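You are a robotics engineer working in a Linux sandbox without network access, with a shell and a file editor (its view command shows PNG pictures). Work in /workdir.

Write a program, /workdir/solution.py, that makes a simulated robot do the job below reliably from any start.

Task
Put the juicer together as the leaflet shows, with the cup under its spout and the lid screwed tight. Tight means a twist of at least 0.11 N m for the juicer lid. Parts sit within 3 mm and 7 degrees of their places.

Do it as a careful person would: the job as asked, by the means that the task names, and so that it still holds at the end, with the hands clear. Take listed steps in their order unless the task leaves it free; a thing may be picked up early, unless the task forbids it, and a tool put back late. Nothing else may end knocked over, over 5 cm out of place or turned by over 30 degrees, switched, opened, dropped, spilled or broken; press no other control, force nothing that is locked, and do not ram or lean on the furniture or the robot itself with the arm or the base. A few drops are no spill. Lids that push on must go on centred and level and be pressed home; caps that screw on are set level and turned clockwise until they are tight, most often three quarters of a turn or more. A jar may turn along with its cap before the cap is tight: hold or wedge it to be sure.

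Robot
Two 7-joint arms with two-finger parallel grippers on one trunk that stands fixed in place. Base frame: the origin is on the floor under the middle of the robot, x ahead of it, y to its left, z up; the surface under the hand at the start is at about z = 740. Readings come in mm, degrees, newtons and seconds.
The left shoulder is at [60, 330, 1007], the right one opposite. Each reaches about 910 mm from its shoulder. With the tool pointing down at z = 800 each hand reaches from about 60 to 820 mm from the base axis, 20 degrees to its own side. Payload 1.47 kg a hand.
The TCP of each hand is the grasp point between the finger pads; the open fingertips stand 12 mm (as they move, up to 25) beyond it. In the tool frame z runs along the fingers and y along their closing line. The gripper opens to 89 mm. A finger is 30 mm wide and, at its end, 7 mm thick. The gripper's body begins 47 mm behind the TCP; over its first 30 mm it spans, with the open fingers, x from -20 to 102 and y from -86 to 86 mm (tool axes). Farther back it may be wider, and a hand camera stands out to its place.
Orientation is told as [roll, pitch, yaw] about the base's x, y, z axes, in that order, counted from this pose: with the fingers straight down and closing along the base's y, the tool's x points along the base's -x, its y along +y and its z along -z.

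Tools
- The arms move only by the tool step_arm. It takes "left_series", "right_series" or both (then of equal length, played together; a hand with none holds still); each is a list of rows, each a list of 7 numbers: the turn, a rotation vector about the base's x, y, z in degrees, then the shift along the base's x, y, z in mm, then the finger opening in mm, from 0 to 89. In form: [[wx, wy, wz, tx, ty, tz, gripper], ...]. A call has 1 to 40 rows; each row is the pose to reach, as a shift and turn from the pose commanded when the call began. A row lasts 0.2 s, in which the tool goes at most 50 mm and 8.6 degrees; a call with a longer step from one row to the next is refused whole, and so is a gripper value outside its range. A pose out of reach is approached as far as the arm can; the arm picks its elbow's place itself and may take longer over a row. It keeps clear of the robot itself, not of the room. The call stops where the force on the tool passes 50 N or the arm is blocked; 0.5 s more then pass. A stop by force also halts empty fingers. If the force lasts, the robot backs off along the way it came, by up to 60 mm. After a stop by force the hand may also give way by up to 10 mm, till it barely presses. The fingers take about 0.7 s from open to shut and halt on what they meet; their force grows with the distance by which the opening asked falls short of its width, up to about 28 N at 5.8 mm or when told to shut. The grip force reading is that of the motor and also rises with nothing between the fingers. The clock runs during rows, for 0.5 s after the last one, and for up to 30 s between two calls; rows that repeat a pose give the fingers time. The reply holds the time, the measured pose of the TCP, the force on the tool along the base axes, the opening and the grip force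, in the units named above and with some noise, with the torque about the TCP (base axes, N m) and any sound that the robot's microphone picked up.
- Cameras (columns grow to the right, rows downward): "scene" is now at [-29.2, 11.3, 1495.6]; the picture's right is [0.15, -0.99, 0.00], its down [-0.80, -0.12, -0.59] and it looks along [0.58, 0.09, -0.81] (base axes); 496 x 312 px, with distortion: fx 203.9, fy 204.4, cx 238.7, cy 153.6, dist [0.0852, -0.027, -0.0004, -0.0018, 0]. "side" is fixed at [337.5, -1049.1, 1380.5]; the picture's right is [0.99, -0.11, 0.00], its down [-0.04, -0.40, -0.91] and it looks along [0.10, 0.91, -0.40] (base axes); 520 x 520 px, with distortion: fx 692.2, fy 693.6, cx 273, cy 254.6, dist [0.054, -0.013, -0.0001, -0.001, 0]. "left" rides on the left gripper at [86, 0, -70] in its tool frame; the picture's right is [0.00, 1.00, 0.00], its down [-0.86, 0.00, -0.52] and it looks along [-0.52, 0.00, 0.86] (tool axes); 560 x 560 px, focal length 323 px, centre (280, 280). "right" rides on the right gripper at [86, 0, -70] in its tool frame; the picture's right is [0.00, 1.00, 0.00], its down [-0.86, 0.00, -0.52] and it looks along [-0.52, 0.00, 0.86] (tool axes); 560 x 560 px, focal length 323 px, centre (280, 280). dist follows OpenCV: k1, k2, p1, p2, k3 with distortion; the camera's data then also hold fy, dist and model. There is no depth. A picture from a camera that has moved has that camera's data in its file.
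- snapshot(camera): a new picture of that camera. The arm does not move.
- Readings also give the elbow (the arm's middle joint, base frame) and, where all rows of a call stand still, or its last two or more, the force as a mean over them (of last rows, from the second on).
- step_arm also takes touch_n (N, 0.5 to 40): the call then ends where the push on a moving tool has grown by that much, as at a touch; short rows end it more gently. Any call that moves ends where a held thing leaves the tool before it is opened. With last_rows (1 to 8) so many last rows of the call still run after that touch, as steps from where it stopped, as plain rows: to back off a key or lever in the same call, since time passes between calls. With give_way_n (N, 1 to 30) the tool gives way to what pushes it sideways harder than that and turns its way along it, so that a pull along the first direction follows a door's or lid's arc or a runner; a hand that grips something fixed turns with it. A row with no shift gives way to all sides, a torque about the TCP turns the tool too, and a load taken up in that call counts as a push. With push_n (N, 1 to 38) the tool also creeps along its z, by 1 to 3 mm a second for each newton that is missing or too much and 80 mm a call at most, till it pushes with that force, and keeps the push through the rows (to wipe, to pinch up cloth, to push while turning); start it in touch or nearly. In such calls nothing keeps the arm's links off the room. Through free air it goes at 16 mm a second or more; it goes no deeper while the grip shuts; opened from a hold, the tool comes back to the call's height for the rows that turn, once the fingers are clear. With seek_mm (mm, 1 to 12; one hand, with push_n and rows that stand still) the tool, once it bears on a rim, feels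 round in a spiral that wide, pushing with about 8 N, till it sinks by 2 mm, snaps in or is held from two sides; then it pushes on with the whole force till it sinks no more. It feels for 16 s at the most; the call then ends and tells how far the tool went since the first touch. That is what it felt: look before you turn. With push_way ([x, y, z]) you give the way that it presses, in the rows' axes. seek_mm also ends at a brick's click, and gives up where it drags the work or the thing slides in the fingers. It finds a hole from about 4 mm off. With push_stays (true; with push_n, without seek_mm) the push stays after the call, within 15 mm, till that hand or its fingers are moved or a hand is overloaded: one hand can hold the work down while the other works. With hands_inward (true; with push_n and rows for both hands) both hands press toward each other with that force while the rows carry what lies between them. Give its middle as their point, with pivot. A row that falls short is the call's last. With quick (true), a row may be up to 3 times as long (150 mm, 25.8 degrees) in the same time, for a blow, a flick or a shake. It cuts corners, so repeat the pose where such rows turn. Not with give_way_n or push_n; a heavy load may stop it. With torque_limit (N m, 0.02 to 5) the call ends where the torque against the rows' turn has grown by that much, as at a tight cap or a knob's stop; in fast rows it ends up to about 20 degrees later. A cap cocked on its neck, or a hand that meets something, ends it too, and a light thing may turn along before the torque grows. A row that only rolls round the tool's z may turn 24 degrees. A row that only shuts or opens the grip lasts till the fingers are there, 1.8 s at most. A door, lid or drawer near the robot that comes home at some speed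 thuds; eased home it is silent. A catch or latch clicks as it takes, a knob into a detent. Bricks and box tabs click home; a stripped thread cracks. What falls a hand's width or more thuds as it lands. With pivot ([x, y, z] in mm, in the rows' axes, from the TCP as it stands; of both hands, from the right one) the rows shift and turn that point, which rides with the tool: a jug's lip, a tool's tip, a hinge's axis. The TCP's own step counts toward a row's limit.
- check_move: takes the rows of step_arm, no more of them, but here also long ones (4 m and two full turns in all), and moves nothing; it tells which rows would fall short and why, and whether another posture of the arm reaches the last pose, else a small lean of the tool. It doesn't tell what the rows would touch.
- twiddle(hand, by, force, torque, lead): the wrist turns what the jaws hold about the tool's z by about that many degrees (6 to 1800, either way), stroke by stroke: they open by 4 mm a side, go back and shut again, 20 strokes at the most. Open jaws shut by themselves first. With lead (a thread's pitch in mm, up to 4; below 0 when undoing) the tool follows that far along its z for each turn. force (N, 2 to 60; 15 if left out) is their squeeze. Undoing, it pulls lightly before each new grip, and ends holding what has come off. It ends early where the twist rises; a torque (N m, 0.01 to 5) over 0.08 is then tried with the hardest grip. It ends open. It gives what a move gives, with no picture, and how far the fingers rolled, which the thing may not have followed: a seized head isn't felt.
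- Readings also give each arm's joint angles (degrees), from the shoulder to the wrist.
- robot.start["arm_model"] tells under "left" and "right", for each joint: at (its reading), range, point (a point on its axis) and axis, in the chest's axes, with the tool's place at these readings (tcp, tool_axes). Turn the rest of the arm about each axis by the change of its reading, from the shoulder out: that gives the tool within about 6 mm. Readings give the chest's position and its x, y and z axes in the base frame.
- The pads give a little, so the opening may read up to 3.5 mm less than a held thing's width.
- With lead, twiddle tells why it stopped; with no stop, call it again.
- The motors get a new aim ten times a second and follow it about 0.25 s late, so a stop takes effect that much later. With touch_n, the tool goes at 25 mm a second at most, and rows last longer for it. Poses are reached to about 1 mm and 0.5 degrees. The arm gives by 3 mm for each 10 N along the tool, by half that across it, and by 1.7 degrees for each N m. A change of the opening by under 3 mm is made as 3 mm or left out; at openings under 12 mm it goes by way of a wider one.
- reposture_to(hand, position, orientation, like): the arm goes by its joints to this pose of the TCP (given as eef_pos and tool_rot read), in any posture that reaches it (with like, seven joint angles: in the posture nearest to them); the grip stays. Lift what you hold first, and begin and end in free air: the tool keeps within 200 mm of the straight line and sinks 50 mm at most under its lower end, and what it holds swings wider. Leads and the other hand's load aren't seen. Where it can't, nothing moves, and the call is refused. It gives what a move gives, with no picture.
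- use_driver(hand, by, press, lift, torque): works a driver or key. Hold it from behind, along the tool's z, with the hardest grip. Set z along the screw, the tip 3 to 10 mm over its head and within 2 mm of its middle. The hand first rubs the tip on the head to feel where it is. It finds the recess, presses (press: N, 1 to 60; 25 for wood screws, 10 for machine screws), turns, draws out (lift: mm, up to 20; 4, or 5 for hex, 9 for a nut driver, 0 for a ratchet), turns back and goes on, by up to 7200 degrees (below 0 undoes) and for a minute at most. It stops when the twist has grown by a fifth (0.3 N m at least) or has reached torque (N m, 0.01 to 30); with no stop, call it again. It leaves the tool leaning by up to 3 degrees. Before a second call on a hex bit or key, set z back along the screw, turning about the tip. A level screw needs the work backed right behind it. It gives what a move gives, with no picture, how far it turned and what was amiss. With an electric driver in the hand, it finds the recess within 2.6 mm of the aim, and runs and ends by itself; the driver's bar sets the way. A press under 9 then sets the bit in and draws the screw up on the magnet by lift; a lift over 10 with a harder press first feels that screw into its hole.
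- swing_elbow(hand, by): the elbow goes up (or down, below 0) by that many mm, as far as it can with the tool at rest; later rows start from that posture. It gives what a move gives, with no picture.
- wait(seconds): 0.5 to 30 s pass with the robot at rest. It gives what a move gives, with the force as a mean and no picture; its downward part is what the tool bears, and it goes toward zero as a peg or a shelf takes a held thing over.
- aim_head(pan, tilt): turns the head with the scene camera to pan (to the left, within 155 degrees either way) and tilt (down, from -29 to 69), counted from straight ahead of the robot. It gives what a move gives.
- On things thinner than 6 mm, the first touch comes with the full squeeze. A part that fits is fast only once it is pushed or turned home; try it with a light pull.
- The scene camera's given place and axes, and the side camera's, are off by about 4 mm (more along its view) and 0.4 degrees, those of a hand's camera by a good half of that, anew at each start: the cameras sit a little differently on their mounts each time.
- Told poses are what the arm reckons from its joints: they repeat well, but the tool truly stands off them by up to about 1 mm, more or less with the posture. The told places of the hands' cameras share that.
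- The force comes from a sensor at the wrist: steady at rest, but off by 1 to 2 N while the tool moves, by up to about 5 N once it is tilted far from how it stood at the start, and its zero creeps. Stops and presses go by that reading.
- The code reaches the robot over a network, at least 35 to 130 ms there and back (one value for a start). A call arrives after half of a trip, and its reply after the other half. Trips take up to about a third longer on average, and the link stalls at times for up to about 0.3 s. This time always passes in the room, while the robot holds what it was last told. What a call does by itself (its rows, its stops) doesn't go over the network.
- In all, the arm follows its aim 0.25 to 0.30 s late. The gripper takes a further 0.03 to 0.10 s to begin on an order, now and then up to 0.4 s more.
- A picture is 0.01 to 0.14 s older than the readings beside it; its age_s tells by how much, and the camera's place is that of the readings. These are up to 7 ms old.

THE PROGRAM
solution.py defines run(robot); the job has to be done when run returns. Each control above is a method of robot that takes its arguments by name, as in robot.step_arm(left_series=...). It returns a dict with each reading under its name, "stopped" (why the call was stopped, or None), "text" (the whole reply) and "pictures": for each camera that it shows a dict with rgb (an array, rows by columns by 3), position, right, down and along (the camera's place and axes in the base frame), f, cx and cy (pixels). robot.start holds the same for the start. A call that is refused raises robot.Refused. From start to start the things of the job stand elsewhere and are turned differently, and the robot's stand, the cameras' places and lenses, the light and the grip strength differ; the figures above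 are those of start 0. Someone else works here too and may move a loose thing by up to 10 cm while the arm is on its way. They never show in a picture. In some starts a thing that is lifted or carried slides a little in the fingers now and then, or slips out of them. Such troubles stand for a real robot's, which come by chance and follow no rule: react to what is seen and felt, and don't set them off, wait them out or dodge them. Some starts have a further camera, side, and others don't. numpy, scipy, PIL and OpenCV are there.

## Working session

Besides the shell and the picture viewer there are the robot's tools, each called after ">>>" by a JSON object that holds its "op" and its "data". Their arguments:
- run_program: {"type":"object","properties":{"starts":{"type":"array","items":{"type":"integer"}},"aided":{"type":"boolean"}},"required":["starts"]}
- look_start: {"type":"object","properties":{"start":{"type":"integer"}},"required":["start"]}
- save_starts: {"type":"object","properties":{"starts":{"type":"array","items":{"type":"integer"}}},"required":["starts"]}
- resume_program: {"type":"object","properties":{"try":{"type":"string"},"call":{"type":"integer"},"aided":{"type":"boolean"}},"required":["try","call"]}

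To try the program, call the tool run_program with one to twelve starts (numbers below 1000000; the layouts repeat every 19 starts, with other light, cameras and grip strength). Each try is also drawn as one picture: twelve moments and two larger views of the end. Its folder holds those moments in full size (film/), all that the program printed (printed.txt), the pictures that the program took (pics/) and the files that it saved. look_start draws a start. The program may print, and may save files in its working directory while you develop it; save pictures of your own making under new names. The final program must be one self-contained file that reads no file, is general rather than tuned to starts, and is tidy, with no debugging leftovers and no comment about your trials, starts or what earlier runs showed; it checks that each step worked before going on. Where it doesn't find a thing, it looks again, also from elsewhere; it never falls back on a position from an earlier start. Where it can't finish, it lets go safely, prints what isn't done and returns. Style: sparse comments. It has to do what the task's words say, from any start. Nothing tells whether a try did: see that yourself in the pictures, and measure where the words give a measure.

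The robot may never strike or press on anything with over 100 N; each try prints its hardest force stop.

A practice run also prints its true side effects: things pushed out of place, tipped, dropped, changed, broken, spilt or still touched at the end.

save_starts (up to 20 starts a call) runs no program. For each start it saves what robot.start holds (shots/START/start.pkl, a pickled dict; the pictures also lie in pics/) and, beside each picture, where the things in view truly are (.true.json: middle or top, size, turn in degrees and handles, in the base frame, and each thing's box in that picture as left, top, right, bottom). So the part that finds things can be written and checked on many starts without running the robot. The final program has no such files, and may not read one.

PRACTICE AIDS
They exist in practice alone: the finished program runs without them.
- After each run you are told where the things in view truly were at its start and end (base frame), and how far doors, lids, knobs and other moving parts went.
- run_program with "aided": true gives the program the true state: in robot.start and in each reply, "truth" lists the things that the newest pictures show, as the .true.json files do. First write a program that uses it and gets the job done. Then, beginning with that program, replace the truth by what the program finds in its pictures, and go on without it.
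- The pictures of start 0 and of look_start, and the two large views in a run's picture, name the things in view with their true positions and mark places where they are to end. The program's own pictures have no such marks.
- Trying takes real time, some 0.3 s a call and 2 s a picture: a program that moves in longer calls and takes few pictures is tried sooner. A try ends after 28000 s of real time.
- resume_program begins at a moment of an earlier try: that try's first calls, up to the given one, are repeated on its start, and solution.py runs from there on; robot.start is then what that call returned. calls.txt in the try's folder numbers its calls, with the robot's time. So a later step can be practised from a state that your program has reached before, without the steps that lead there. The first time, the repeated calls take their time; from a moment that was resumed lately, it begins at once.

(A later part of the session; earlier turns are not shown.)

View /tmp/a.png

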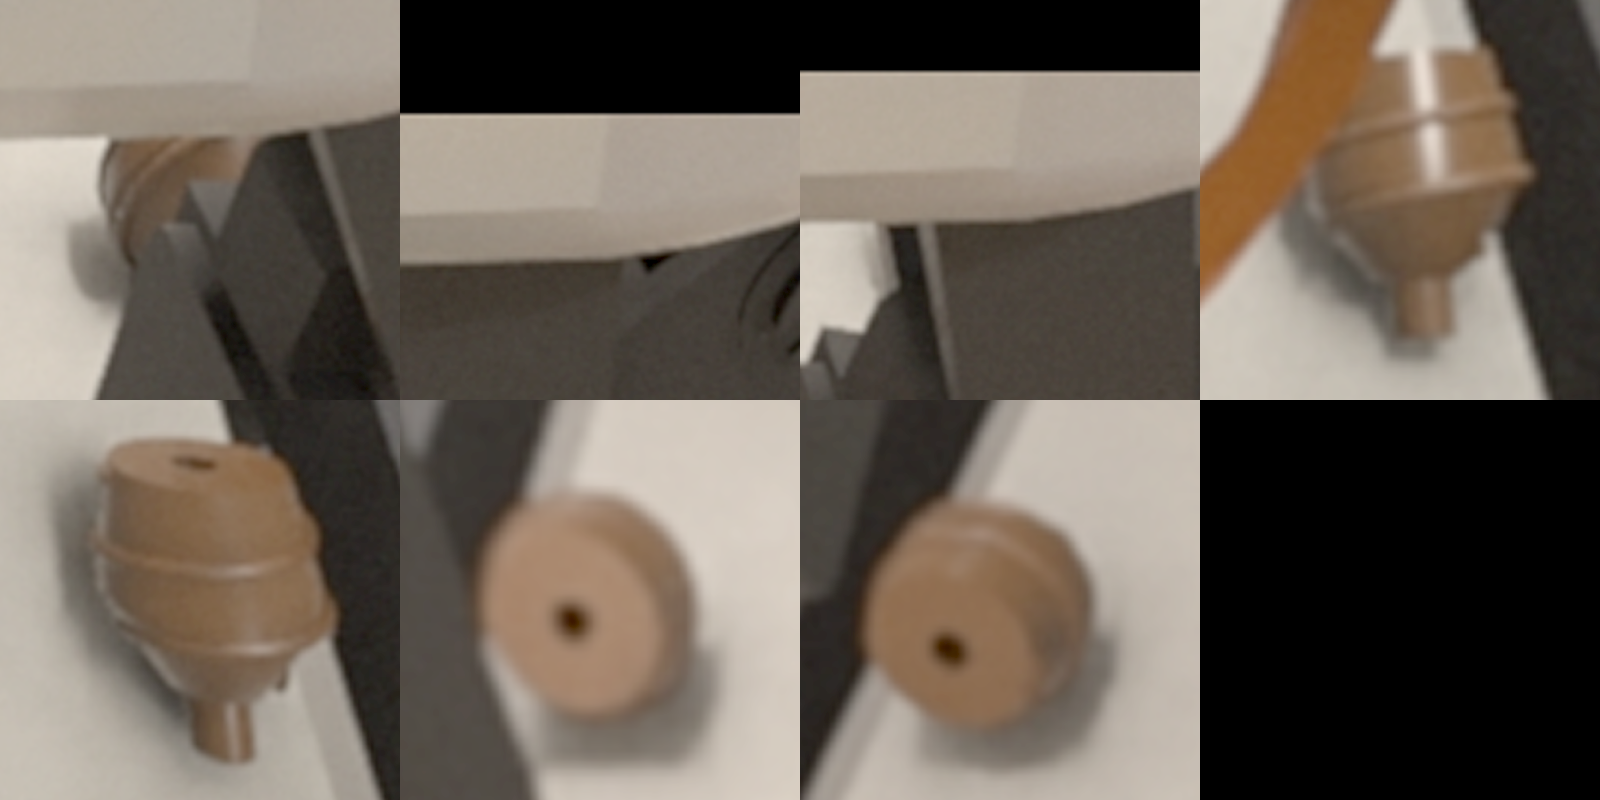

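```bash
cd /workdir && ls && cat build.sh && wc -l src/*.py && cat src/10_head.py src/20_shapes.py src/25_parts.py
```

```text
build.sh
dev
pics
runs
shots
solution.py
src
start0
#!/bin/sh
cd /workdir
python - "$1" <<'P'
import glob,sys
s='\n\n'.join(open(f).read().rstrip('\n')+'\n' for f in sorted(glob.glob('src/*.py')))
if sys.argv[1]=='dev': s+=open('dev/hooks.py').read()
open('solution.py','w').write(s); compile(s,'s','exec'); print(len(s.split('\n')),'lines')
P
   87 src/10_head.py
  113 src/20_shapes.py
   90 src/25_parts.py
  184 src/30_vision.py
  196 src/40_arm.py
  113 src/50_plan.py
  360 src/60_job.py
 1143 total
"""Assembles the slow juicer in the leaflet's order: cup, bowl, cage, sieve, auger, lid, pusher.

Lengths are in mm, angles in degrees, poses are 4 x 4 matrices in the base frame.
"""
from dataclasses import dataclass
from itertools import chain

import cv2
import numpy as np
from scipy.spatial.transform import Rotation

TABLE = 740.0
HANDS = ("left", "right")
ORIGIN = np.zeros(3)
UP = np.array([0.0, 0.0, 1.0])
TOOL_DOWN = np.diag([-1.0, 1.0, -1.0])


class Trouble(Exception):
    """A step that did not work."""


# ---------------------------------------------------------------- poses

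def frame(position=ORIGIN, axes=np.eye(3)):
    pose = np.eye(4)
    pose[:3, :3], pose[:3, 3] = axes, position
    return pose


def turn(vector):
    return Rotation.from_rotvec(vector, degrees=True).as_matrix()


def turn_between(start, end):
    return Rotation.from_matrix(end[:3, :3] @ start[:3, :3].T).as_rotvec(degrees=True)


def upright(position, yaw=0.0):
    return frame(position, turn(yaw * UP))


def turned(pose, yaw):
    return pose @ upright(ORIGIN, yaw)


def shifted(pose, by):
    return frame(pose[:3, 3] + by, pose[:3, :3])


def at_height(pose, z):
    return shifted(pose, (z - pose[2, 3]) * UP)


def apply(pose, points):
    return np.asarray(points, float) @ pose[:3, :3].T + pose[:3, 3]


def heading(angle):
    return np.array([np.cos(np.radians(angle)), np.sin(np.radians(angle)), 0.0])


def bearing(vector):
    return np.degrees(np.arctan2(vector[1], vector[0]))


def wrap(angle):
    return (angle + 180.0) % 360.0 - 180.0


def lean(pose):
    return np.degrees(np.arccos(np.clip(pose[2, 2], -1, 1)))


def apart(a, b):
    return np.linalg.norm(a[:2, 3] - b[:2, 3])


def grid(*axes):
    return np.stack(np.meshgrid(*axes, indexing="ij"), -1).reshape(-1, len(axes)).astype(float)


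def span(half, step):
    n = int(round(half / step))
    return np.arange(-n, n + 1) * step


# ---------------------------------------------------------------- shapes
# A shape gives the edges that show from an eye in its own frame, as points and their tangents.

def mirrored(segments):
    segments = np.reshape(segments, (-1, 2, 3))
    return np.vstack([segments, segments * [1, -1, 1]])


def circle(radius, z, count=None):
    angles = np.linspace(0, 2 * np.pi, count or int(16 + 1.2 * radius), endpoint=False)
    cos, sin, zero = np.cos(angles), np.sin(angles), 0 * angles
    return np.stack([radius * cos, radius * sin, zero + z], 1), np.stack([-sin, cos, zero], 1)


def line(start, end, spacing):
    length = np.linalg.norm(end - start)
    count = max(2, int(length / spacing))
    return np.linspace(start, end, 2 * count + 1)[1::2], np.tile((end - start) / length, (count, 1))


def joined(pieces):
    return tuple(np.vstack(column) for column in zip(*pieces))


class Wires:
    """Straight edges."""

    def __init__(self, segments, spacing):
        self.points, self.tangents = joined(line(start, end, spacing) for start, end in segments)

    def edges(self, eye):
        return self.points, self.tangents

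    def covers(self, points, eye):
        return np.zeros(len(points), bool)


class Slab(Wires):
    """A convex plate, given by one half of its outline."""

    def __init__(self, corners, bottom, top, spacing):
        super().__init__(mirrored([[*a, 0, *b, 0] for a, b in zip(corners, corners[1:])]), spacing)
        self.bottom, self.top = bottom, top
        self.outward = np.cross(self.tangents, UP)
        self.outward *= np.sign(((self.points - self.points.mean(0)) * self.outward).sum(1, keepdims=True))

    def edges(self, eye):
        facing = ((eye - self.points) * self.outward).sum(1, keepdims=True) > 0
        return self.points + np.where(facing, self.bottom, self.top) * UP, self.tangents


class Turned:
    """A body of revolution: its outer profile and its rings as (radius, height) pairs."""

    def __init__(self, profile, rings, sides=(), opaque=True):
        self.profile, self.opaque = np.array(profile, float), opaque
        self.radius, self.height = self.profile.max(0)
        self.sides = [self.profile[i:i + 2] for i in sides]
        self.rings = [circle(*ring) for ring in rings]
        self.cloud = np.vstack([circle(r, z, 24)[0] for r, z in self.profile])

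    def covers(self, points, eye):
        """Whether the body stands between each of the points and the eye."""
        heights = np.linspace(np.maximum(points[:, 2] + 1.5, 0), self.height, 30, axis=1)
        way = (heights - points[:, 2:]) / np.maximum(eye[2] - points[:, 2:], 1.0)
        ray = points[:, None] + way[..., None] * (eye - points)[:, None]
        limit = np.interp(heights, self.profile[:, 1], self.profile[:, 0]) - 0.1
        return (np.hypot(ray[..., 0], ray[..., 1]) < limit).any(1) & (points[:, 2] < self.height - 1.5)

    def edges(self, eye):
        pieces = list(self.rings)
        for (r0, z0), (r1, z1) in self.sides:
            cos = (r0 + (r1 - r0) * (eye[2] - z0) / (z1 - z0)) / max(np.hypot(*eye[:2]), 1.0)
            for side in (-1, 1) if abs(cos) < 0.9 else ():
                out = heading(bearing(eye) + side * np.degrees(np.arccos(cos)))
                pieces.append(line(r0 * out + z0 * UP, r1 * out + z1 * UP, 6))
        points, tangents = joined(pieces)
        shown = ~self.covers(points, eye) if self.opaque else slice(None)
        return points[shown], tangents[shown]


class Group:
    """Shapes that hide one another, each with its offset; screens only hide."""

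    def __init__(self, members, screens=()):
        self.members, self.screens = list(members), list(screens)

    def covers(self, points, eye, apart_from=None):
        covered = np.zeros(len(points), bool)
        for shape, offset in self.members + self.screens:
            if shape is not apart_from:
                covered |= shape.covers(points - offset, eye - offset)
        return covered

    def edges(self, eye):
        pieces = []
        for shape, offset in self.members:
            points, tangents = shape.edges(eye - offset)
            shown = ~self.covers(points + offset, eye, apart_from=shape)
            pieces.append((points[shown] + offset, tangents[shown]))
        return joined(pieces)


class Above:
    """The edges of a shape from some height up."""

    def __init__(self, shape, height):
        self.shape, self.height = shape, height

    def edges(self, eye):
        points, tangents = self.shape.edges(eye)
        shown = points[:, 2] >= self.height
        return points[shown], tangents[shown]
# ---------------------------------------------------------------- the juicer's parts

@dataclass(frozen=True)
class Grip:
    tips: float                 # height of the holding fingertips over the part's foot
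    ready: float                # openings: on the way in, as asked to hold, as read when holding
    hold: float
    width: float
    offset: float = 0.0         # of the TCP from the part's axis, along the closing line
    tilts: tuple = (0,)

    @property
    def inside(self):
        return self.hold > self.ready


@dataclass(frozen=True, eq=False)
class Part:
    name: str
    body: Turned
    marks: tuple                # the rings that show best from above
    patch: tuple                # inner radius, outer radius and height of an evenly coloured area
    colour: tuple               # of that area against the table: brightness, red to green, green to blue
    seat: tuple = (0, 0, 0)     # its foot's place in the motor's frame
    sunk: float = 0.0           # how much of it is hidden there
    grip: Grip = None
    key: Slab = None            # what shows which way it is turned

    @property
    def shape(self):
        return Group([(self.body, ORIGIN), (self.key, ORIGIN)]) if self.key else self.body


MOTOR = Part(
    "motor",
    Turned([(64, 12), (64, 40), (62.5, 75), (60, 100), (57.2, 111.5), (55.4, 120), (54.9, 131.5)],
           [(54.9, 131.5), (49.1, 131.5), (55.5, 120), (57.3, 111.5), (64.2, 12.5)], sides=(0, 1, 2)),
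    marks=((54.9, 131.5), (49.1, 131.5)), patch=(50, 54, 131), colour=(0.4, 0.98, 0.93),
    key=Slab([(-67.5, 0), (-67.5, 43), (-64.5, 55), (-55, 64.5), (-43, 67.3), (70, 67.3), (132, 45.8),
              (145, 37), (149.5, 24), (149.5, 0)], 1, 11.5, spacing=5))
CUP = Part(
    "cup",
    Turned([(28.3, 0), (28.5, 84.3)], [(28.6, 84.1), (26.3, 84.1), (28.4, 0)], sides=(0,)),
    marks=((27.5, 84),), patch=(0, 24, 85), colour=(0.36, 0.83, 2.2), seat=(110, 0, 12),
    grip=Grip(tips=63, ready=85, hold=0, width=56, tilts=(0, -15, 15, -25, 25)))
BOWL = Part(
    "bowl",
    Turned([(47.8, 0), (56, 64), (56, 84)], [(56, 83.8), (52.8, 83.8), (45.2, 4.5), (47.8, 0.3)], opaque=False),
    marks=((55.5, 84), (45.5, 4)), patch=(10, 50, 84), colour=(0.82, 0.96, 0.98), seat=(0, 0, 120),
    grip=Grip(tips=66.5, ready=30, hold=0, width=4.8, offset=54.5),
    key=Slab([(54, 7.7), (102.8, 7.7), (102.8, 0)], 5.5, 17, spacing=2))
CAGE = Part(
    "cage",
    Turned([(42, 0), (49.3, 47), (49.3, 56)], [(49.3, 56), (45.3, 56), (45, 47.2), (39.7, 8.8), (39.7, 0.9)],
           opaque=False),
    marks=((49.3, 56), (45.3, 56)), patch=(46, 48.5, 56), colour=(0.95, 1.65, 1.75), seat=(0, 0, 125),
    sunk=40, grip=Grip(tips=46, ready=54, hold=73, width=73))
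SIEVE = Part(
    "sieve",
    Turned([(27.6, 0), (43.5, 59.9), (51.7, 60), (51.9, 67)], [(52, 66.6), (41.9, 66.7), (51.7, 60), (27.7, 0.9)],
           sides=(0,)),
    marks=((52, 66.6), (41.9, 66.7)), patch=(43, 51, 67), colour=(0.33, 1.0, 0.92), seat=(0, 0, 125),
    sunk=62, grip=Grip(tips=53, ready=44, hold=63, width=63))
AUGER = Part(
    "auger",
    Turned([(22, 0), (27.5, 12), (27.5, 27), (7.3, 59.8), (7.2, 76)], [(7.2, 76), (7.3, 59.8), (28, 25)],
           sides=(3,)),
    marks=((28, 25), (7.2, 76)), patch=(0, 20, 35), colour=(0.47, 1.38, 1.4), seat=(0, 0, 129),
    grip=Grip(tips=62.5, ready=45, hold=0, width=16))
LID = Part(
    "lid",
    Turned([(60.3, 0), (60.5, 12), (24.3, 14), (24.3, 86.6)],
           [(60.3, 0.1), (60.6, 11.5), (24.3, 86.4), (21.9, 86.6), (24.4, 14.2)], sides=(2,)),
    marks=((60.5, 6), (23.5, 86.5)), patch=(28, 58, 12), colour=(0.4, 1.0, 0.93), seat=(0, 0, 194),
    grip=Grip(tips=55.3, ready=80, hold=0, width=48.8))
PUSHER = Part(
    "pusher",
    Turned([(20.1, 0), (20.1, 65.3), (26.1, 65.4), (26.1, 70.5), (10.9, 73), (10.9, 91)],
           [(20.2, 1), (26.2, 65.4), (26.1, 70.1), (11, 73), (11, 90.3)], sides=(0, 4)),
    marks=((26.1, 68), (11, 90)), patch=(0, 24, 70), colour=(1.4, 1.03, 0.99), seat=(0, 0, 215),
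    sunk=62, grip=Grip(tips=75.5, ready=50, hold=0, width=22, tilts=(0, -10, 10, -20, 20)))
STEPS = (CUP, BOWL, CAGE, SIEVE, AUGER, LID, PUSHER)
THINGS = (MOTOR, *STEPS)

OPEN_FINGERS = Wires(mirrored([
    [15.7, -52.4, -30.9, 15.6, -52.4, -10.2], [16.7, -50.7, -7.5, 16.7, -50.7, 6.1],
    [16.9, -50.1, 8.1, 16.9, -45.5, 8.2], [11.0, -44.0, 9.8, -11.1, -43.9, 9.4],
    [-14.2, -44.3, 5.5, -14.5, -44.4, -26.3], [18.0, -54.2, -31.4, 17.6, -51.3, -30.4],
    [19.6, -56.6, -38.4, 19.3, -55.6, -34.9]]), spacing=1.2)
CAMERA_MOUNT = frame((85.66, 0, -70.43), turn((0, -31.14, 0)) @ turn((0, 0, 90)))
```

```bash
cd /workdir && cat src/30_vision.py src/40_arm.py
```

```text
# ---------------------------------------------------------------- fitting shapes to pictures

def sample(image, uv):
    flat = uv.reshape(-1, 2).astype(np.float32)
    count = len(flat)
    flat = np.resize(flat, (count // 1024 + 1, 1024, 2))
    values = cv2.remap(image, flat, None, cv2.INTER_LINEAR)
    return values.reshape(-1, *image.shape[2:])[:count].reshape(uv.shape[:-1] + image.shape[2:])


def gradients(image):
    return cv2.Sobel(image, cv2.CV_32F, 1, 0, scale=0.125), cv2.Sobel(image, cv2.CV_32F, 0, 1, scale=0.125)


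@dataclass
class Fit:
    pose: np.ndarray
    support: float              # the share of the edge points in view that lie on an edge
    count: int                  # edge points in view


class View:
    """A hand camera's picture with its pose and the pixels that the hand leaves free."""

    def __init__(self, picture, camera):
        self.camera = camera
        self.focal = picture["f"]
        self.centre = np.array([picture["cx"], picture["cy"]])
        self.rgb = np.asarray(picture["rgb"], np.float32)
        self.tone = cv2.GaussianBlur(np.sqrt(self.rgb + 4), (0, 0), 0.9)
        self.gx, self.gy = gradients(self.tone)
        self.faint = 3 * max(float(np.percentile(np.sqrt((self.gx ** 2 + self.gy ** 2).sum(2)), 30)), 0.015)
        self.free = np.zeros(self.rgb.shape[:2], np.float32)
        self.free[4:-4, 4:-4] = 1

    def project(self, points):
        q = (points - self.camera[:3, 3]) @ self.camera[:3, :3]
        return self.centre + self.focal * q[..., :2] / np.maximum(q[..., 2:], 1.0)

    def hide(self, points):
        hull = cv2.convexHull(np.clip(self.project(points), -3000, 3000).astype(np.int32))
        cv2.fillConvexPoly(self.free, hull, 0)

    def outline(self, shape, pose):
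        """The shape's edges that this camera can see: points, and their normals in the picture."""
        points, tangents = shape.edges(apply(np.linalg.inv(pose), self.camera[:3, 3]))
        points = apply(pose, points)
        along = self.project(points + 0.2 * tangents @ pose[:3, :3].T) - self.project(points)
        along /= np.linalg.norm(along, axis=1, keepdims=True) + 1e-9
        return points, along[:, ::-1] * [1, -1]

    def slope(self, uv, normal):
        return sample(self.gx, uv) * normal[..., :1] + sample(self.gy, uv) * normal[..., 1:]

    def agreement(self, uv, normal):
        """Near 1 where an edge runs across the normal, about 0 on plain ground and in clutter."""
        gx, gy = sample(self.gx, uv), sample(self.gy, uv)
        total = (gx ** 2 + gy ** 2).sum(-1)
        across = ((gx * normal[..., :1] + gy * normal[..., 1:]) ** 2).sum(-1)
        return (2 * across - total) / (total + self.faint ** 2)

    def nearest_edges(self, uv, normal, reach):
        """For each point, the offset along its normal to the likeliest edge, and a weight."""
        steps = span(reach + 1, 0.5)
        across = uv[:, None] + steps[:, None] * normal[:, None]
        along = (normal[:, ::-1] * [1, -1])[:, None]
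        size = np.linalg.norm(sum(self.slope(across + k * along, normal[:, None]) for k in (-2, 0, 2)) / 3, axis=2)
        before, here, after = size[:, :-2], size[:, 1:-1], size[:, 2:]
        clear = here ** 2 / (here ** 2 + self.faint ** 2)
        merit = ((here > before) & (here >= after)) * clear * here ** 0.3 * np.exp(-2 * (steps[1:-1] / reach) ** 2)
        pick = np.arange(len(uv)), merit.argmax(1)
        bend = np.minimum(before[pick] - 2 * here[pick] + after[pick], -1e-9)
        offset = steps[1:-1][pick[1]] + np.clip(0.25 * (before[pick] - after[pick]) / bend, -0.25, 0.25)
        return offset, clear[pick] * (merit[pick] > 0) * (sample(self.free, uv) > 0.99)

    def best_of(self, shape, poses, shifts):
        """The pose and shift at which the shape's edges meet the picture's edges best."""
        scores = []
        for pose in poses:
            points, normal = self.outline(shape, pose)
            stride = max(1, len(points) // 130)
            uv = self.project(points[::stride] + shifts[:, None])
            free = sample(self.free, uv)
            scores.append((self.agreement(uv, normal[::stride]) * free).sum(1) / (free.sum(1) + 20))
        i, j = np.unravel_index(np.argmax(scores), (len(poses), len(shifts)))
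        return shifted(poses[i], shifts[j])

    def refine(self, shape, pose, spread, prior=None, pivot=(0, 0, 0), reaches=(4, 3, 2, 2, 1.5, 1.5)):
        """Fits the pose to the edges; spread is the room for the pivot's three shifts and three turns."""
        prior = pose if prior is None else prior
        stiffness = np.diag(1 / np.maximum(spread, 1e-4) ** 2)
        for reach in reaches:
            centre = apply(pose, pivot)
            points, normal = self.outline(shape, pose)
            uv = self.project(points)
            offsets, weights = self.nearest_edges(uv, normal, reach)
            pull = np.stack([((self.project(points + 0.1 * e) - uv) * normal).sum(1) / 0.1 for e in np.eye(3)], 1)
            rows = np.hstack([pull, np.radians(np.cross(points - centre, pull))])
            drift = np.concatenate([centre - apply(prior, pivot), turn_between(prior, pose)])
            step = np.zeros(6)
            for _ in range(3):
                w = weights / (1 + ((offsets - rows @ step) / (0.3 * reach)) ** 2)
                step = np.linalg.solve(rows.T * w @ rows + stiffness, rows.T @ (w * offsets) - stiffness @ drift)
            pose = frame(centre + step[:3], turn(step[3:])) @ frame(-centre) @ pose
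        count = int((sample(self.free, uv) > 0.99).sum())
        return Fit(pose, float(weights[np.abs(offsets - rows @ step) < 1.0].sum() / max(count, 1)), count)


def camera_mount(picture):
    """The hand camera's pose in the tool frame, from where the open fingers show in its picture."""
    view = View(picture, CAMERA_MOUNT)
    shifts = grid(span(5, 0.5), span(5, 0.5), span(11, 1)) @ CAMERA_MOUNT[:3, :3].T
    fit = view.refine(OPEN_FINGERS, view.best_of(OPEN_FINGERS, [np.eye(4)], shifts), [2, 2, 2, 0.2, 0.2, 0.2],
                      prior=np.eye(4), pivot=CAMERA_MOUNT[:3, 3])
    return Fit(np.linalg.inv(fit.pose) @ CAMERA_MOUNT, fit.support, fit.count)


# ---------------------------------------------------------------- finding things

CELL = 2.0


def likeness(view, rgb, colour):
    rgb = (rgb + 2) / (np.median(view.rgb[::4, ::4][view.free[::4, ::4] > 0], axis=0) + 2)
    seen = np.stack([rgb.mean(-1), rgb[..., 0] / rgb[..., 1], rgb[..., 1] / rgb[..., 2]], -1)
    return np.exp(-0.5 * ((np.log(seen / colour) / [0.4, 0.17, 0.25]) ** 2).sum(-1)).astype(np.float32)


def evidence(view, part, places):
    """For a grid of places, how well the part's rings and colour would fit the picture there."""
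    def annulus(inner, outer):
        steps = span(outer + 2 * CELL, CELL)
        x, y = np.meshgrid(steps, steps)
        radius = np.hypot(x, y)
        weight = np.exp(-((radius - np.clip(radius, inner, outer)) / CELL) ** 2)
        return weight / weight.sum(), np.arctan2(y, x)

    def gather(field, kernel):
        return cv2.filter2D(field, -1, kernel, borderType=cv2.BORDER_CONSTANT)

    rings = 0
    for radius, z in part.marks:
        uv = view.project(places + z * UP)
        gx, gy = gradients(sample(view.tone, uv))
        scale = sample(view.free, uv) / ((gx ** 2 + gy ** 2).sum(2) + view.faint ** 2)
        weight, angle = annulus(radius, radius)
        rings += gather((gx ** 2 - gy ** 2).sum(2) * scale, weight * np.cos(2 * angle))
        rings += gather((2 * gx * gy).sum(2) * scale, weight * np.sin(2 * angle))
    inner, outer, z = part.patch
    uv = view.project(places + z * UP)
    colour = gather(likeness(view, sample(view.rgb, uv), part.colour) * sample(view.free, uv), annulus(inner, outer)[0])
    return np.maximum(rings, 0) / len(part.marks), np.maximum(colour, 0)


def turn_to_key(view, part, pose):
    """Turns the pose about its axis till the part's key fits, and tells how much of the key was seen."""
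    key = Group([(part.key, ORIGIN)], screens=[(part.body, ORIGIN)])
    pose = view.best_of(key, [turned(pose, yaw) for yaw in range(0, 360, 2)], ORIGIN[None])
    pose = view.refine(part.shape, pose, [2, 2, 1, 0, 0, 3]).pose
    fit = view.refine(key, pose, [0.3, 0.3, 0.3, 0, 0, 0.3], reaches=(1.5,))
    return pose, min(1.0, fit.support * fit.count / 22) * min(1.0, fit.support / 0.6)


def find(view, part, centre, reach):
    """The likeliest upright pose of the part within reach of the centre, with a merit from 0 to 1."""
    xs, ys = (c + span(r + part.body.radius, CELL) for c, r in zip(centre[:2], reach))
    places = grid(xs, ys, [centre[2]]).reshape(len(xs), len(ys), 3)
    rings, colour = evidence(view, part, places)
    score = rings * colour
    best = 0.0, None
    for _ in range(3):
        peak = np.unravel_index(score.argmax(), score.shape)
        if score[peak] < 0.04:
            break
        score[np.linalg.norm(places - places[peak], axis=2) < 12] = 0
        pose = view.best_of(part.body, [upright(places[peak])], grid(span(4, 1), span(4, 1), [0]))
        fit = view.refine(part.body, pose, [3, 3, 1, 0, 0, 0])
        merit, pose = fit.support * colour[peak] ** 0.5, fit.pose
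        if part.key and merit > max(best[0], 0.2):
            pose, seen = turn_to_key(view, part, pose)
            merit *= 0.5 + 0.5 * seen
        if merit > best[0]:
            best = merit, pose
    return best
# ---------------------------------------------------------------- the arms

SHOULDERS = {"left": np.array([60.0, 330.0, 1007.0]), "right": np.array([60.0, -330.0, 1007.0])}
MIRROR = {"left": 1, "right": -1}
UPPER_ARM, FOREARM = (293.0, 52.5), (342.5, 77.5)      # along the link, and across it
WRIST_BACK, WRIST_ASIDE = 247.0, 76.0
STRETCH = 640.0
OPEN = 89.0


def fingertip(gap):
    """How far the fingertips stand beyond the TCP."""
    return np.sqrt(55.0 ** 2 - (gap / 2 - 8.9) ** 2) - 30.0


def hand_blocks(gap):
    """Convex blocks, in the tool frame, that enclose what the hand's camera sees of the hand."""
    half, tip = gap / 2, fingertip(gap)
    finger = grid([-16, 18], [half - 1, half + 8.5], [tip - 46, tip])
    knuckle = np.vstack([grid([-17, 22], [half - 2, half + 22], [tip - 41]),
                         grid([-17, 22], [half - 10, half + 48], [-50])])
    body = grid([-40, 32], [-90, 90], [-47])
    return [finger, knuckle, finger * [1, -1, 1], knuckle * [1, -1, 1], body]


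def hand_points(gap):
    """Points on the underside of the hand, its camera and the wrist, in the tool frame."""
    half, tip = gap / 2, fingertip(gap)
    side = np.vstack([grid([-15, 0, 15], [half + 8], [tip, tip - 20]),
                      grid([-20, 0, 20], [half + 22], [tip - 44]),
                      grid([-20, 0, 20], [max(half + 42, 56)], [-47])])
    return np.vstack([side, side * [1, -1, 1], grid(span(38, 19), span(44, 22), [-47]),
                      grid([55, 70, 85, 102], span(20, 20), [-54]),
                      *(circle(55, z, 12)[0] for z in (-90, -140, -190))])


def wrist(side, tool):
    """The wrist joint as seen from the shoulder, and the way from it to the tool's axis."""
    axis = tool[:3, 2]
    flange = tool[:3, 3] - WRIST_BACK * axis - SHOULDERS[side]
    out = heading(bearing(flange))
    out -= (out @ axis) * axis
    out /= np.linalg.norm(out)
    return flange - WRIST_ASIDE * out, out


def headroom(side, tool):
    """How much higher the tool could go; below zero it is out of reach."""
    joint = wrist(side, tool)[0]
    spare = STRETCH ** 2 - joint[0] ** 2 - joint[1] ** 2
    return np.sqrt(spare) - joint[2] if spare > 0 else -STRETCH


def roll(side, tool):
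    out = wrist(side, tool)[1]
    return MIRROR[side] * bearing(out @ tool[:3, :2])


def posture(side, tool):
    """The joint angles with the elbow straight above the line from the shoulder to the wrist."""
    joint = wrist(side, tool)[0]
    upper, fore, span_ = np.hypot(*UPPER_ARM), np.hypot(*FOREARM), np.linalg.norm(joint)
    cosines = [(a ** 2 + span_ ** 2 - b ** 2) / (2 * a * span_) for a, b in ((upper, fore), (fore, upper))]
    at_shoulder, at_wrist = np.degrees(np.arccos(np.clip(cosines, -1, 1)))
    slope = bearing((joint[2], np.hypot(*joint[:2])))
    lift, drop = slope - at_shoulder - bearing(UPPER_ARM), slope + at_wrist + bearing(FOREARM)
    pitch = bearing((tool[2, 2], tool[:3, 2] @ heading(bearing(joint)))) % 360
    return [-MIRROR[side] * bearing(joint), lift, 0.0, drop - lift, 0.0, pitch - drop, roll(side, tool)]


def straight(start, end, step, turn_step=7.5, spin=0.0):
    """Poses from start to end; spin is the part of the turn that is made about the vertical."""
    rest = turn_between(start, upright((0, 0, 0), -spin) @ end)
    shift = (end - start)[:3, 3]
    count = int(max(np.linalg.norm(shift) / step, (abs(spin) + np.linalg.norm(rest)) / turn_step)) + 1
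    return [frame(start[:3, 3] + s * shift, turn(s * spin * UP) @ turn(s * rest) @ start[:3, :3])
            for s in np.linspace(0, 1, count + 1)[1:]]


def crossing(side, start, end, height, start_roll, step=30.0):
    """Poses from over start to over end at the height, or as high as the arm gets, within the wrist's range."""
    swing = wrap(bearing(wrist(side, end)[0]) - bearing(wrist(side, start)[0]))
    spin = wrap(bearing(end[:3, 0]) - bearing(start[:3, 0]))
    spin += 360 * round((MIRROR[side] * (roll(side, end) - start_roll) + swing - spin) / 360)
    level = [at_height(start, height)] + straight(at_height(start, height), at_height(end, height), step, spin=spin)
    corners = [shifted(pose, min(headroom(side, pose), 0) * UP) for pose in level]
    return corners[:1] + [pose for a, b in zip(corners, corners[1:]) for pose in straight(a, b, 1.3 * step, 8)]


class Arm:
    """One arm with its gripper and camera."""

    def __init__(self, robot, side, readings):
        self.robot, self.side, self.readings = robot, side, readings
        self.aim = self.pose
        self.opening = OPEN
        self.mount = CAMERA_MOUNT
        self.load = None
        self.in_hand = np.eye(4)
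        self.parked = False

    def read(self, name):
        return self.readings[f"{self.side}_{name}"]

    @property
    def pose(self):
        axes = Rotation.from_euler("xyz", self.read("tool_rot"), degrees=True).as_matrix()
        return frame(self.read("eef_pos"), axes @ TOOL_DOWN)

    def call(self, control, **arguments):
        try:
            reply = getattr(self.robot, control)(**arguments)
        except self.robot.Refused as refusal:
            raise Trouble(f"{control} was refused: {refusal}") from None
        self.readings.update(reply)
        if self.load and "left the tool" in (reply.get("stopped") or ""):
            part, self.load, self.aim = self.load, None, self.pose
            raise Trouble(f"the {part.name} slipped out of the fingers")
        return reply

    def arrived(self, goal):
        """Takes note of where the last call has left the arm's aim."""
        miss, twist = np.linalg.norm((self.pose - goal)[:3, 3]), np.linalg.norm(turn_between(self.pose, goal))
        self.aim = goal if miss < 1.5 and twist < 1.2 and not self.readings["stopped"] else self.pose
        return miss < 4 and twist < 3 and not self.readings["stopped"]

    def follow(self, poses, **limits):
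        """Goes through the poses, and tells whether it got to the last."""
        self.parked = False
        for first in range(0, len(poses), 20):
            batch = poses[first:first + 20]
            rows = [[*turn_between(self.aim, pose), *(pose - self.aim)[:3, 3], self.opening] for pose in batch]
            self.call("step_arm", **{f"{self.side}_series": np.round(rows, 3).tolist()}, **limits)
            if not self.arrived(batch[-1]):
                return False
        return True

    def move(self, goal, step=30.0):
        for _ in range(2):
            if self.follow(straight(self.aim, goal, step)):
                return
            if self.readings["stopped"]:
                raise Trouble(f"the {self.side} arm was stopped")
        raise Trouble(f"the {self.side} arm can't reach")

    def feel(self, goal, newtons=5, step=5.0):
        """Goes slowly, and tells whether it got there without a touch."""
        return self.follow(straight(self.aim, goal, step), touch_n=newtons)

    def rise(self, by, step=30.0):
        room = min(by, headroom(self.side, self.aim))
        if room > 1:
            self.move(shifted(self.aim, room * UP), step)

    def press(self, newtons, **options):
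        self.call("step_arm", **{f"{self.side}_series": [[0, 0, 0, 0, 0, 0, self.opening]] * 4},
                  push_n=newtons, push_way=[0, 0, -1], **options)
        self.aim = self.pose

    def set_fingers(self, opening):
        self.opening = float(opening)
        self.follow([self.aim] * 2)

    def raise_elbow(self, goal):
        angles = Rotation.from_matrix(goal[:3, :3] @ TOOL_DOWN).as_euler("xyz", degrees=True)
        self.call("reposture_to", hand=self.side, position=goal[:3, 3].tolist(), orientation=angles.tolist(),
                  like=[float(angle) for angle in posture(self.side, goal)])
        if not self.arrived(goal):
            raise Trouble(f"the {self.side} arm did not get into its posture")

    def cross(self, goal, height):
        """Rises to the height and goes over to above the goal."""
        way = crossing(self.side, self.aim, goal, height, self.read("joint angles")[6], 30 if self.load else 36)
        if way[0][2, 3] > self.aim[2, 3] + 1:
            self.move(way[0])
        elif way[0][2, 3] < self.aim[2, 3] - 1:
            way = crossing(self.side, self.aim, goal, self.aim[2, 3], self.read("joint angles")[6])
        if not self.follow(way[1:]):
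            if self.readings["stopped"]:
                raise Trouble(f"the {self.side} arm was stopped")
            self.raise_elbow(way[-1])
        elif abs(self.read("joint angles")[2]) > 20 and not self.load:
            self.raise_elbow(way[-1])

    def view(self, picture):
        view = View(picture, self.pose @ self.mount)
        for block in hand_blocks(self.read("finger_gap")):
            view.hide(apply(self.pose, block))
        return view

    def picture(self):
        self.call("wait", seconds=0.5)
        return self.call("snapshot", camera=self.side)["pictures"][self.side]

    def look(self):
        return self.view(self.picture())
```

```bash
cd /workdir && cat src/50_plan.py
```

```text
# ---------------------------------------------------------------- planning

YAWS = np.arange(0, 360, 10)
HOVER, NEAR = 60.0, 30.0
FETCHING_TILTS = (0, -10, 10, -20, 20, -30, 30)
NEVER = 1e6


def columns(part, pose):
    """Upright columns that enclose a thing, as x, y, radius and top."""
    bodies = [(0, radius, z) for radius, z in part.body.profile]
    if part is MOTOR:
        bodies += [(0, 14, 152), (0, 85, 12), (90, 66, 14)]
    if part is BOWL:
        bodies += [(85, 22, 18)]
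    return [[*apply(pose, (x, 0, 0))[:2], radius, pose[2, 3] + z] for x, radius, z in bodies]


def clearance(points, obstacles):
    beside = np.linalg.norm(points[:, None, :2] - obstacles[:, :2], axis=2) - obstacles[:, 2]
    return np.maximum(beside, points[:, 2:] - obstacles[:, 3]).min(initial=NEVER)


def around(pose, obstacles):
    """The obstacles that don't stand on the pose's own axis."""
    return obstacles[np.linalg.norm(obstacles[:, :2] - pose[:2, 3], axis=1) > 12]


def drop_to(pose, obstacles):
    """The way down to the pose, from just over what stands on its axis."""
    under = np.linalg.norm(obstacles[:, :2] - pose[:2, 3], axis=1) <= 12
    return max(25.0, obstacles[under, 3].max(initial=0) + 8 - pose[2, 3])


def grips(part, tilts):
    """The ways to hold a part, as tool poses in its frame."""
    grip = part.grip
    for tilt in tilts:
        axes = turn((0, tilt, 0)) @ TOOL_DOWN
        for offset in sorted({grip.offset, -grip.offset}):
            tips = np.array([0, offset, grip.tips + 15 * abs(np.sin(np.radians(tilt)))])
            yield abs(tilt), frame(tips - fingertip(grip.width) * axes[:, 2], axes)


def stand_off(part, tool):
    """The tool drawn aside far enough for its camera to see past the held part."""
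    return shifted(tool, -(40.0 if part.body.radius > 40 else 0.0) * heading(bearing(tool[:3, 0])))


def strain(side, part, tool, over, obstacles):
    """What speaks against working at the tool pose, coming down from the pose over it."""
    room = headroom(side, over)
    turn_used = max(abs(roll(side, tool)), abs(roll(side, over)))
    if room < 0 or turn_used > 155:
        return NEVER
    gap = clearance(apply(tool, hand_points(max(part.grip.ready, part.grip.hold))), obstacles)
    if gap < 4:
        return NEVER
    camera_to_leaflet = max(0.0, tool[0, 0])
    return 0.4 * max(0, 25 - gap) + 0.03 * max(0, 80 - room) + 0.1 * max(0, turn_used - 125) + 3 * camera_to_leaflet


def placings(side, part, held, goal, obstacles):
    """The cost of setting the held part down, for each turn about the goal's axis."""
    drop, others = drop_to(goal, obstacles), around(goal, obstacles)
    tools = [turned(goal, yaw) @ held for yaw in YAWS]
    return np.array([strain(side, part, tool, shifted(stand_off(part, tool), drop * UP), others) for tool in tools])


def cruise_height(part, held, obstacles):
    """The TCP's height at which the part, or the empty hand, passes well over everything."""
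    return obstacles[:, 3].max() + 30 + (held[2, 3] if part else 30)


def way_is_clear(side, part, held, start, end, obstacles):
    way = crossing(side, start, end, cruise_height(part, held, obstacles), roll(side, start))
    points = np.vstack([hand_points(part.grip.width), apply(np.linalg.inv(held), part.body.cloud)])
    return all(clearance(apply(pose, points), obstacles) > 6 for pose in way)


def plan_transfer(part, source, goal, obstacles, tilts):
    """The cheapest way to take the part to the goal with one hand: cost, hand and tool pose at the source."""
    options, others = [], around(source, obstacles)
    for side in HANDS:
        for tilt, held in grips(part, tilts):
            tools = [turned(source, yaw) @ held for yaw in YAWS]
            takes = np.array([strain(side, part, tool, shifted(tool, HOVER * UP), others) for tool in tools])
            if takes.min() >= NEVER:
                continue
            puts = placings(side, part, held, goal, obstacles)
            if part.key:
                spout_from_camera = np.abs(wrap(YAWS + bearing(apply(held, CAMERA_MOUNT[:3, 3]))))
                costs = np.where(np.eye(len(YAWS)), takes + puts + 0.3 * np.maximum(spout_from_camera - 50, 0), NEVER)
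            else:
                costs = takes[:, None] + puts
            turns = wrap(YAWS + bearing(goal[:3, 0]) - YAWS[:, None] - bearing(source[:3, 0]))
            costs = costs + 0.25 * tilt + 0.005 * np.abs(turns)
            for i, j in enumerate(costs.argmin(1)):
                options.append((costs[i, j], side, held, tools[i], turned(goal, YAWS[j]) @ held))
    for cost, side, held, take, put in sorted(options, key=lambda option: option[0])[:60]:
        if cost < NEVER and way_is_clear(side, part, held, take, stand_off(part, put), obstacles):
            return cost, side, take
    return None


def free_spots(part, table, obstacles):
    """Places on the known table top with room for the part, those within best reach of both arms first."""
    hull = cv2.convexHull(np.float32(table))
    room = (104 if part.key else part.body.radius) + 20
    spots = [spot for spot in grid(np.arange(200, 900, 20), np.arange(-600, 600, 20), [TABLE])
             if cv2.pointPolygonTest(hull, (spot[0], spot[1]), True) > 10 and clearance(spot[None] - 999 * UP, obstacles) > room]
    return sorted(spots, key=lambda spot: max(550, *(np.linalg.norm((spot - at)[:2]) for at in SHOULDERS.values()))
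                  - min(clearance(spot[None] - 999 * UP, obstacles), room + 40))
```

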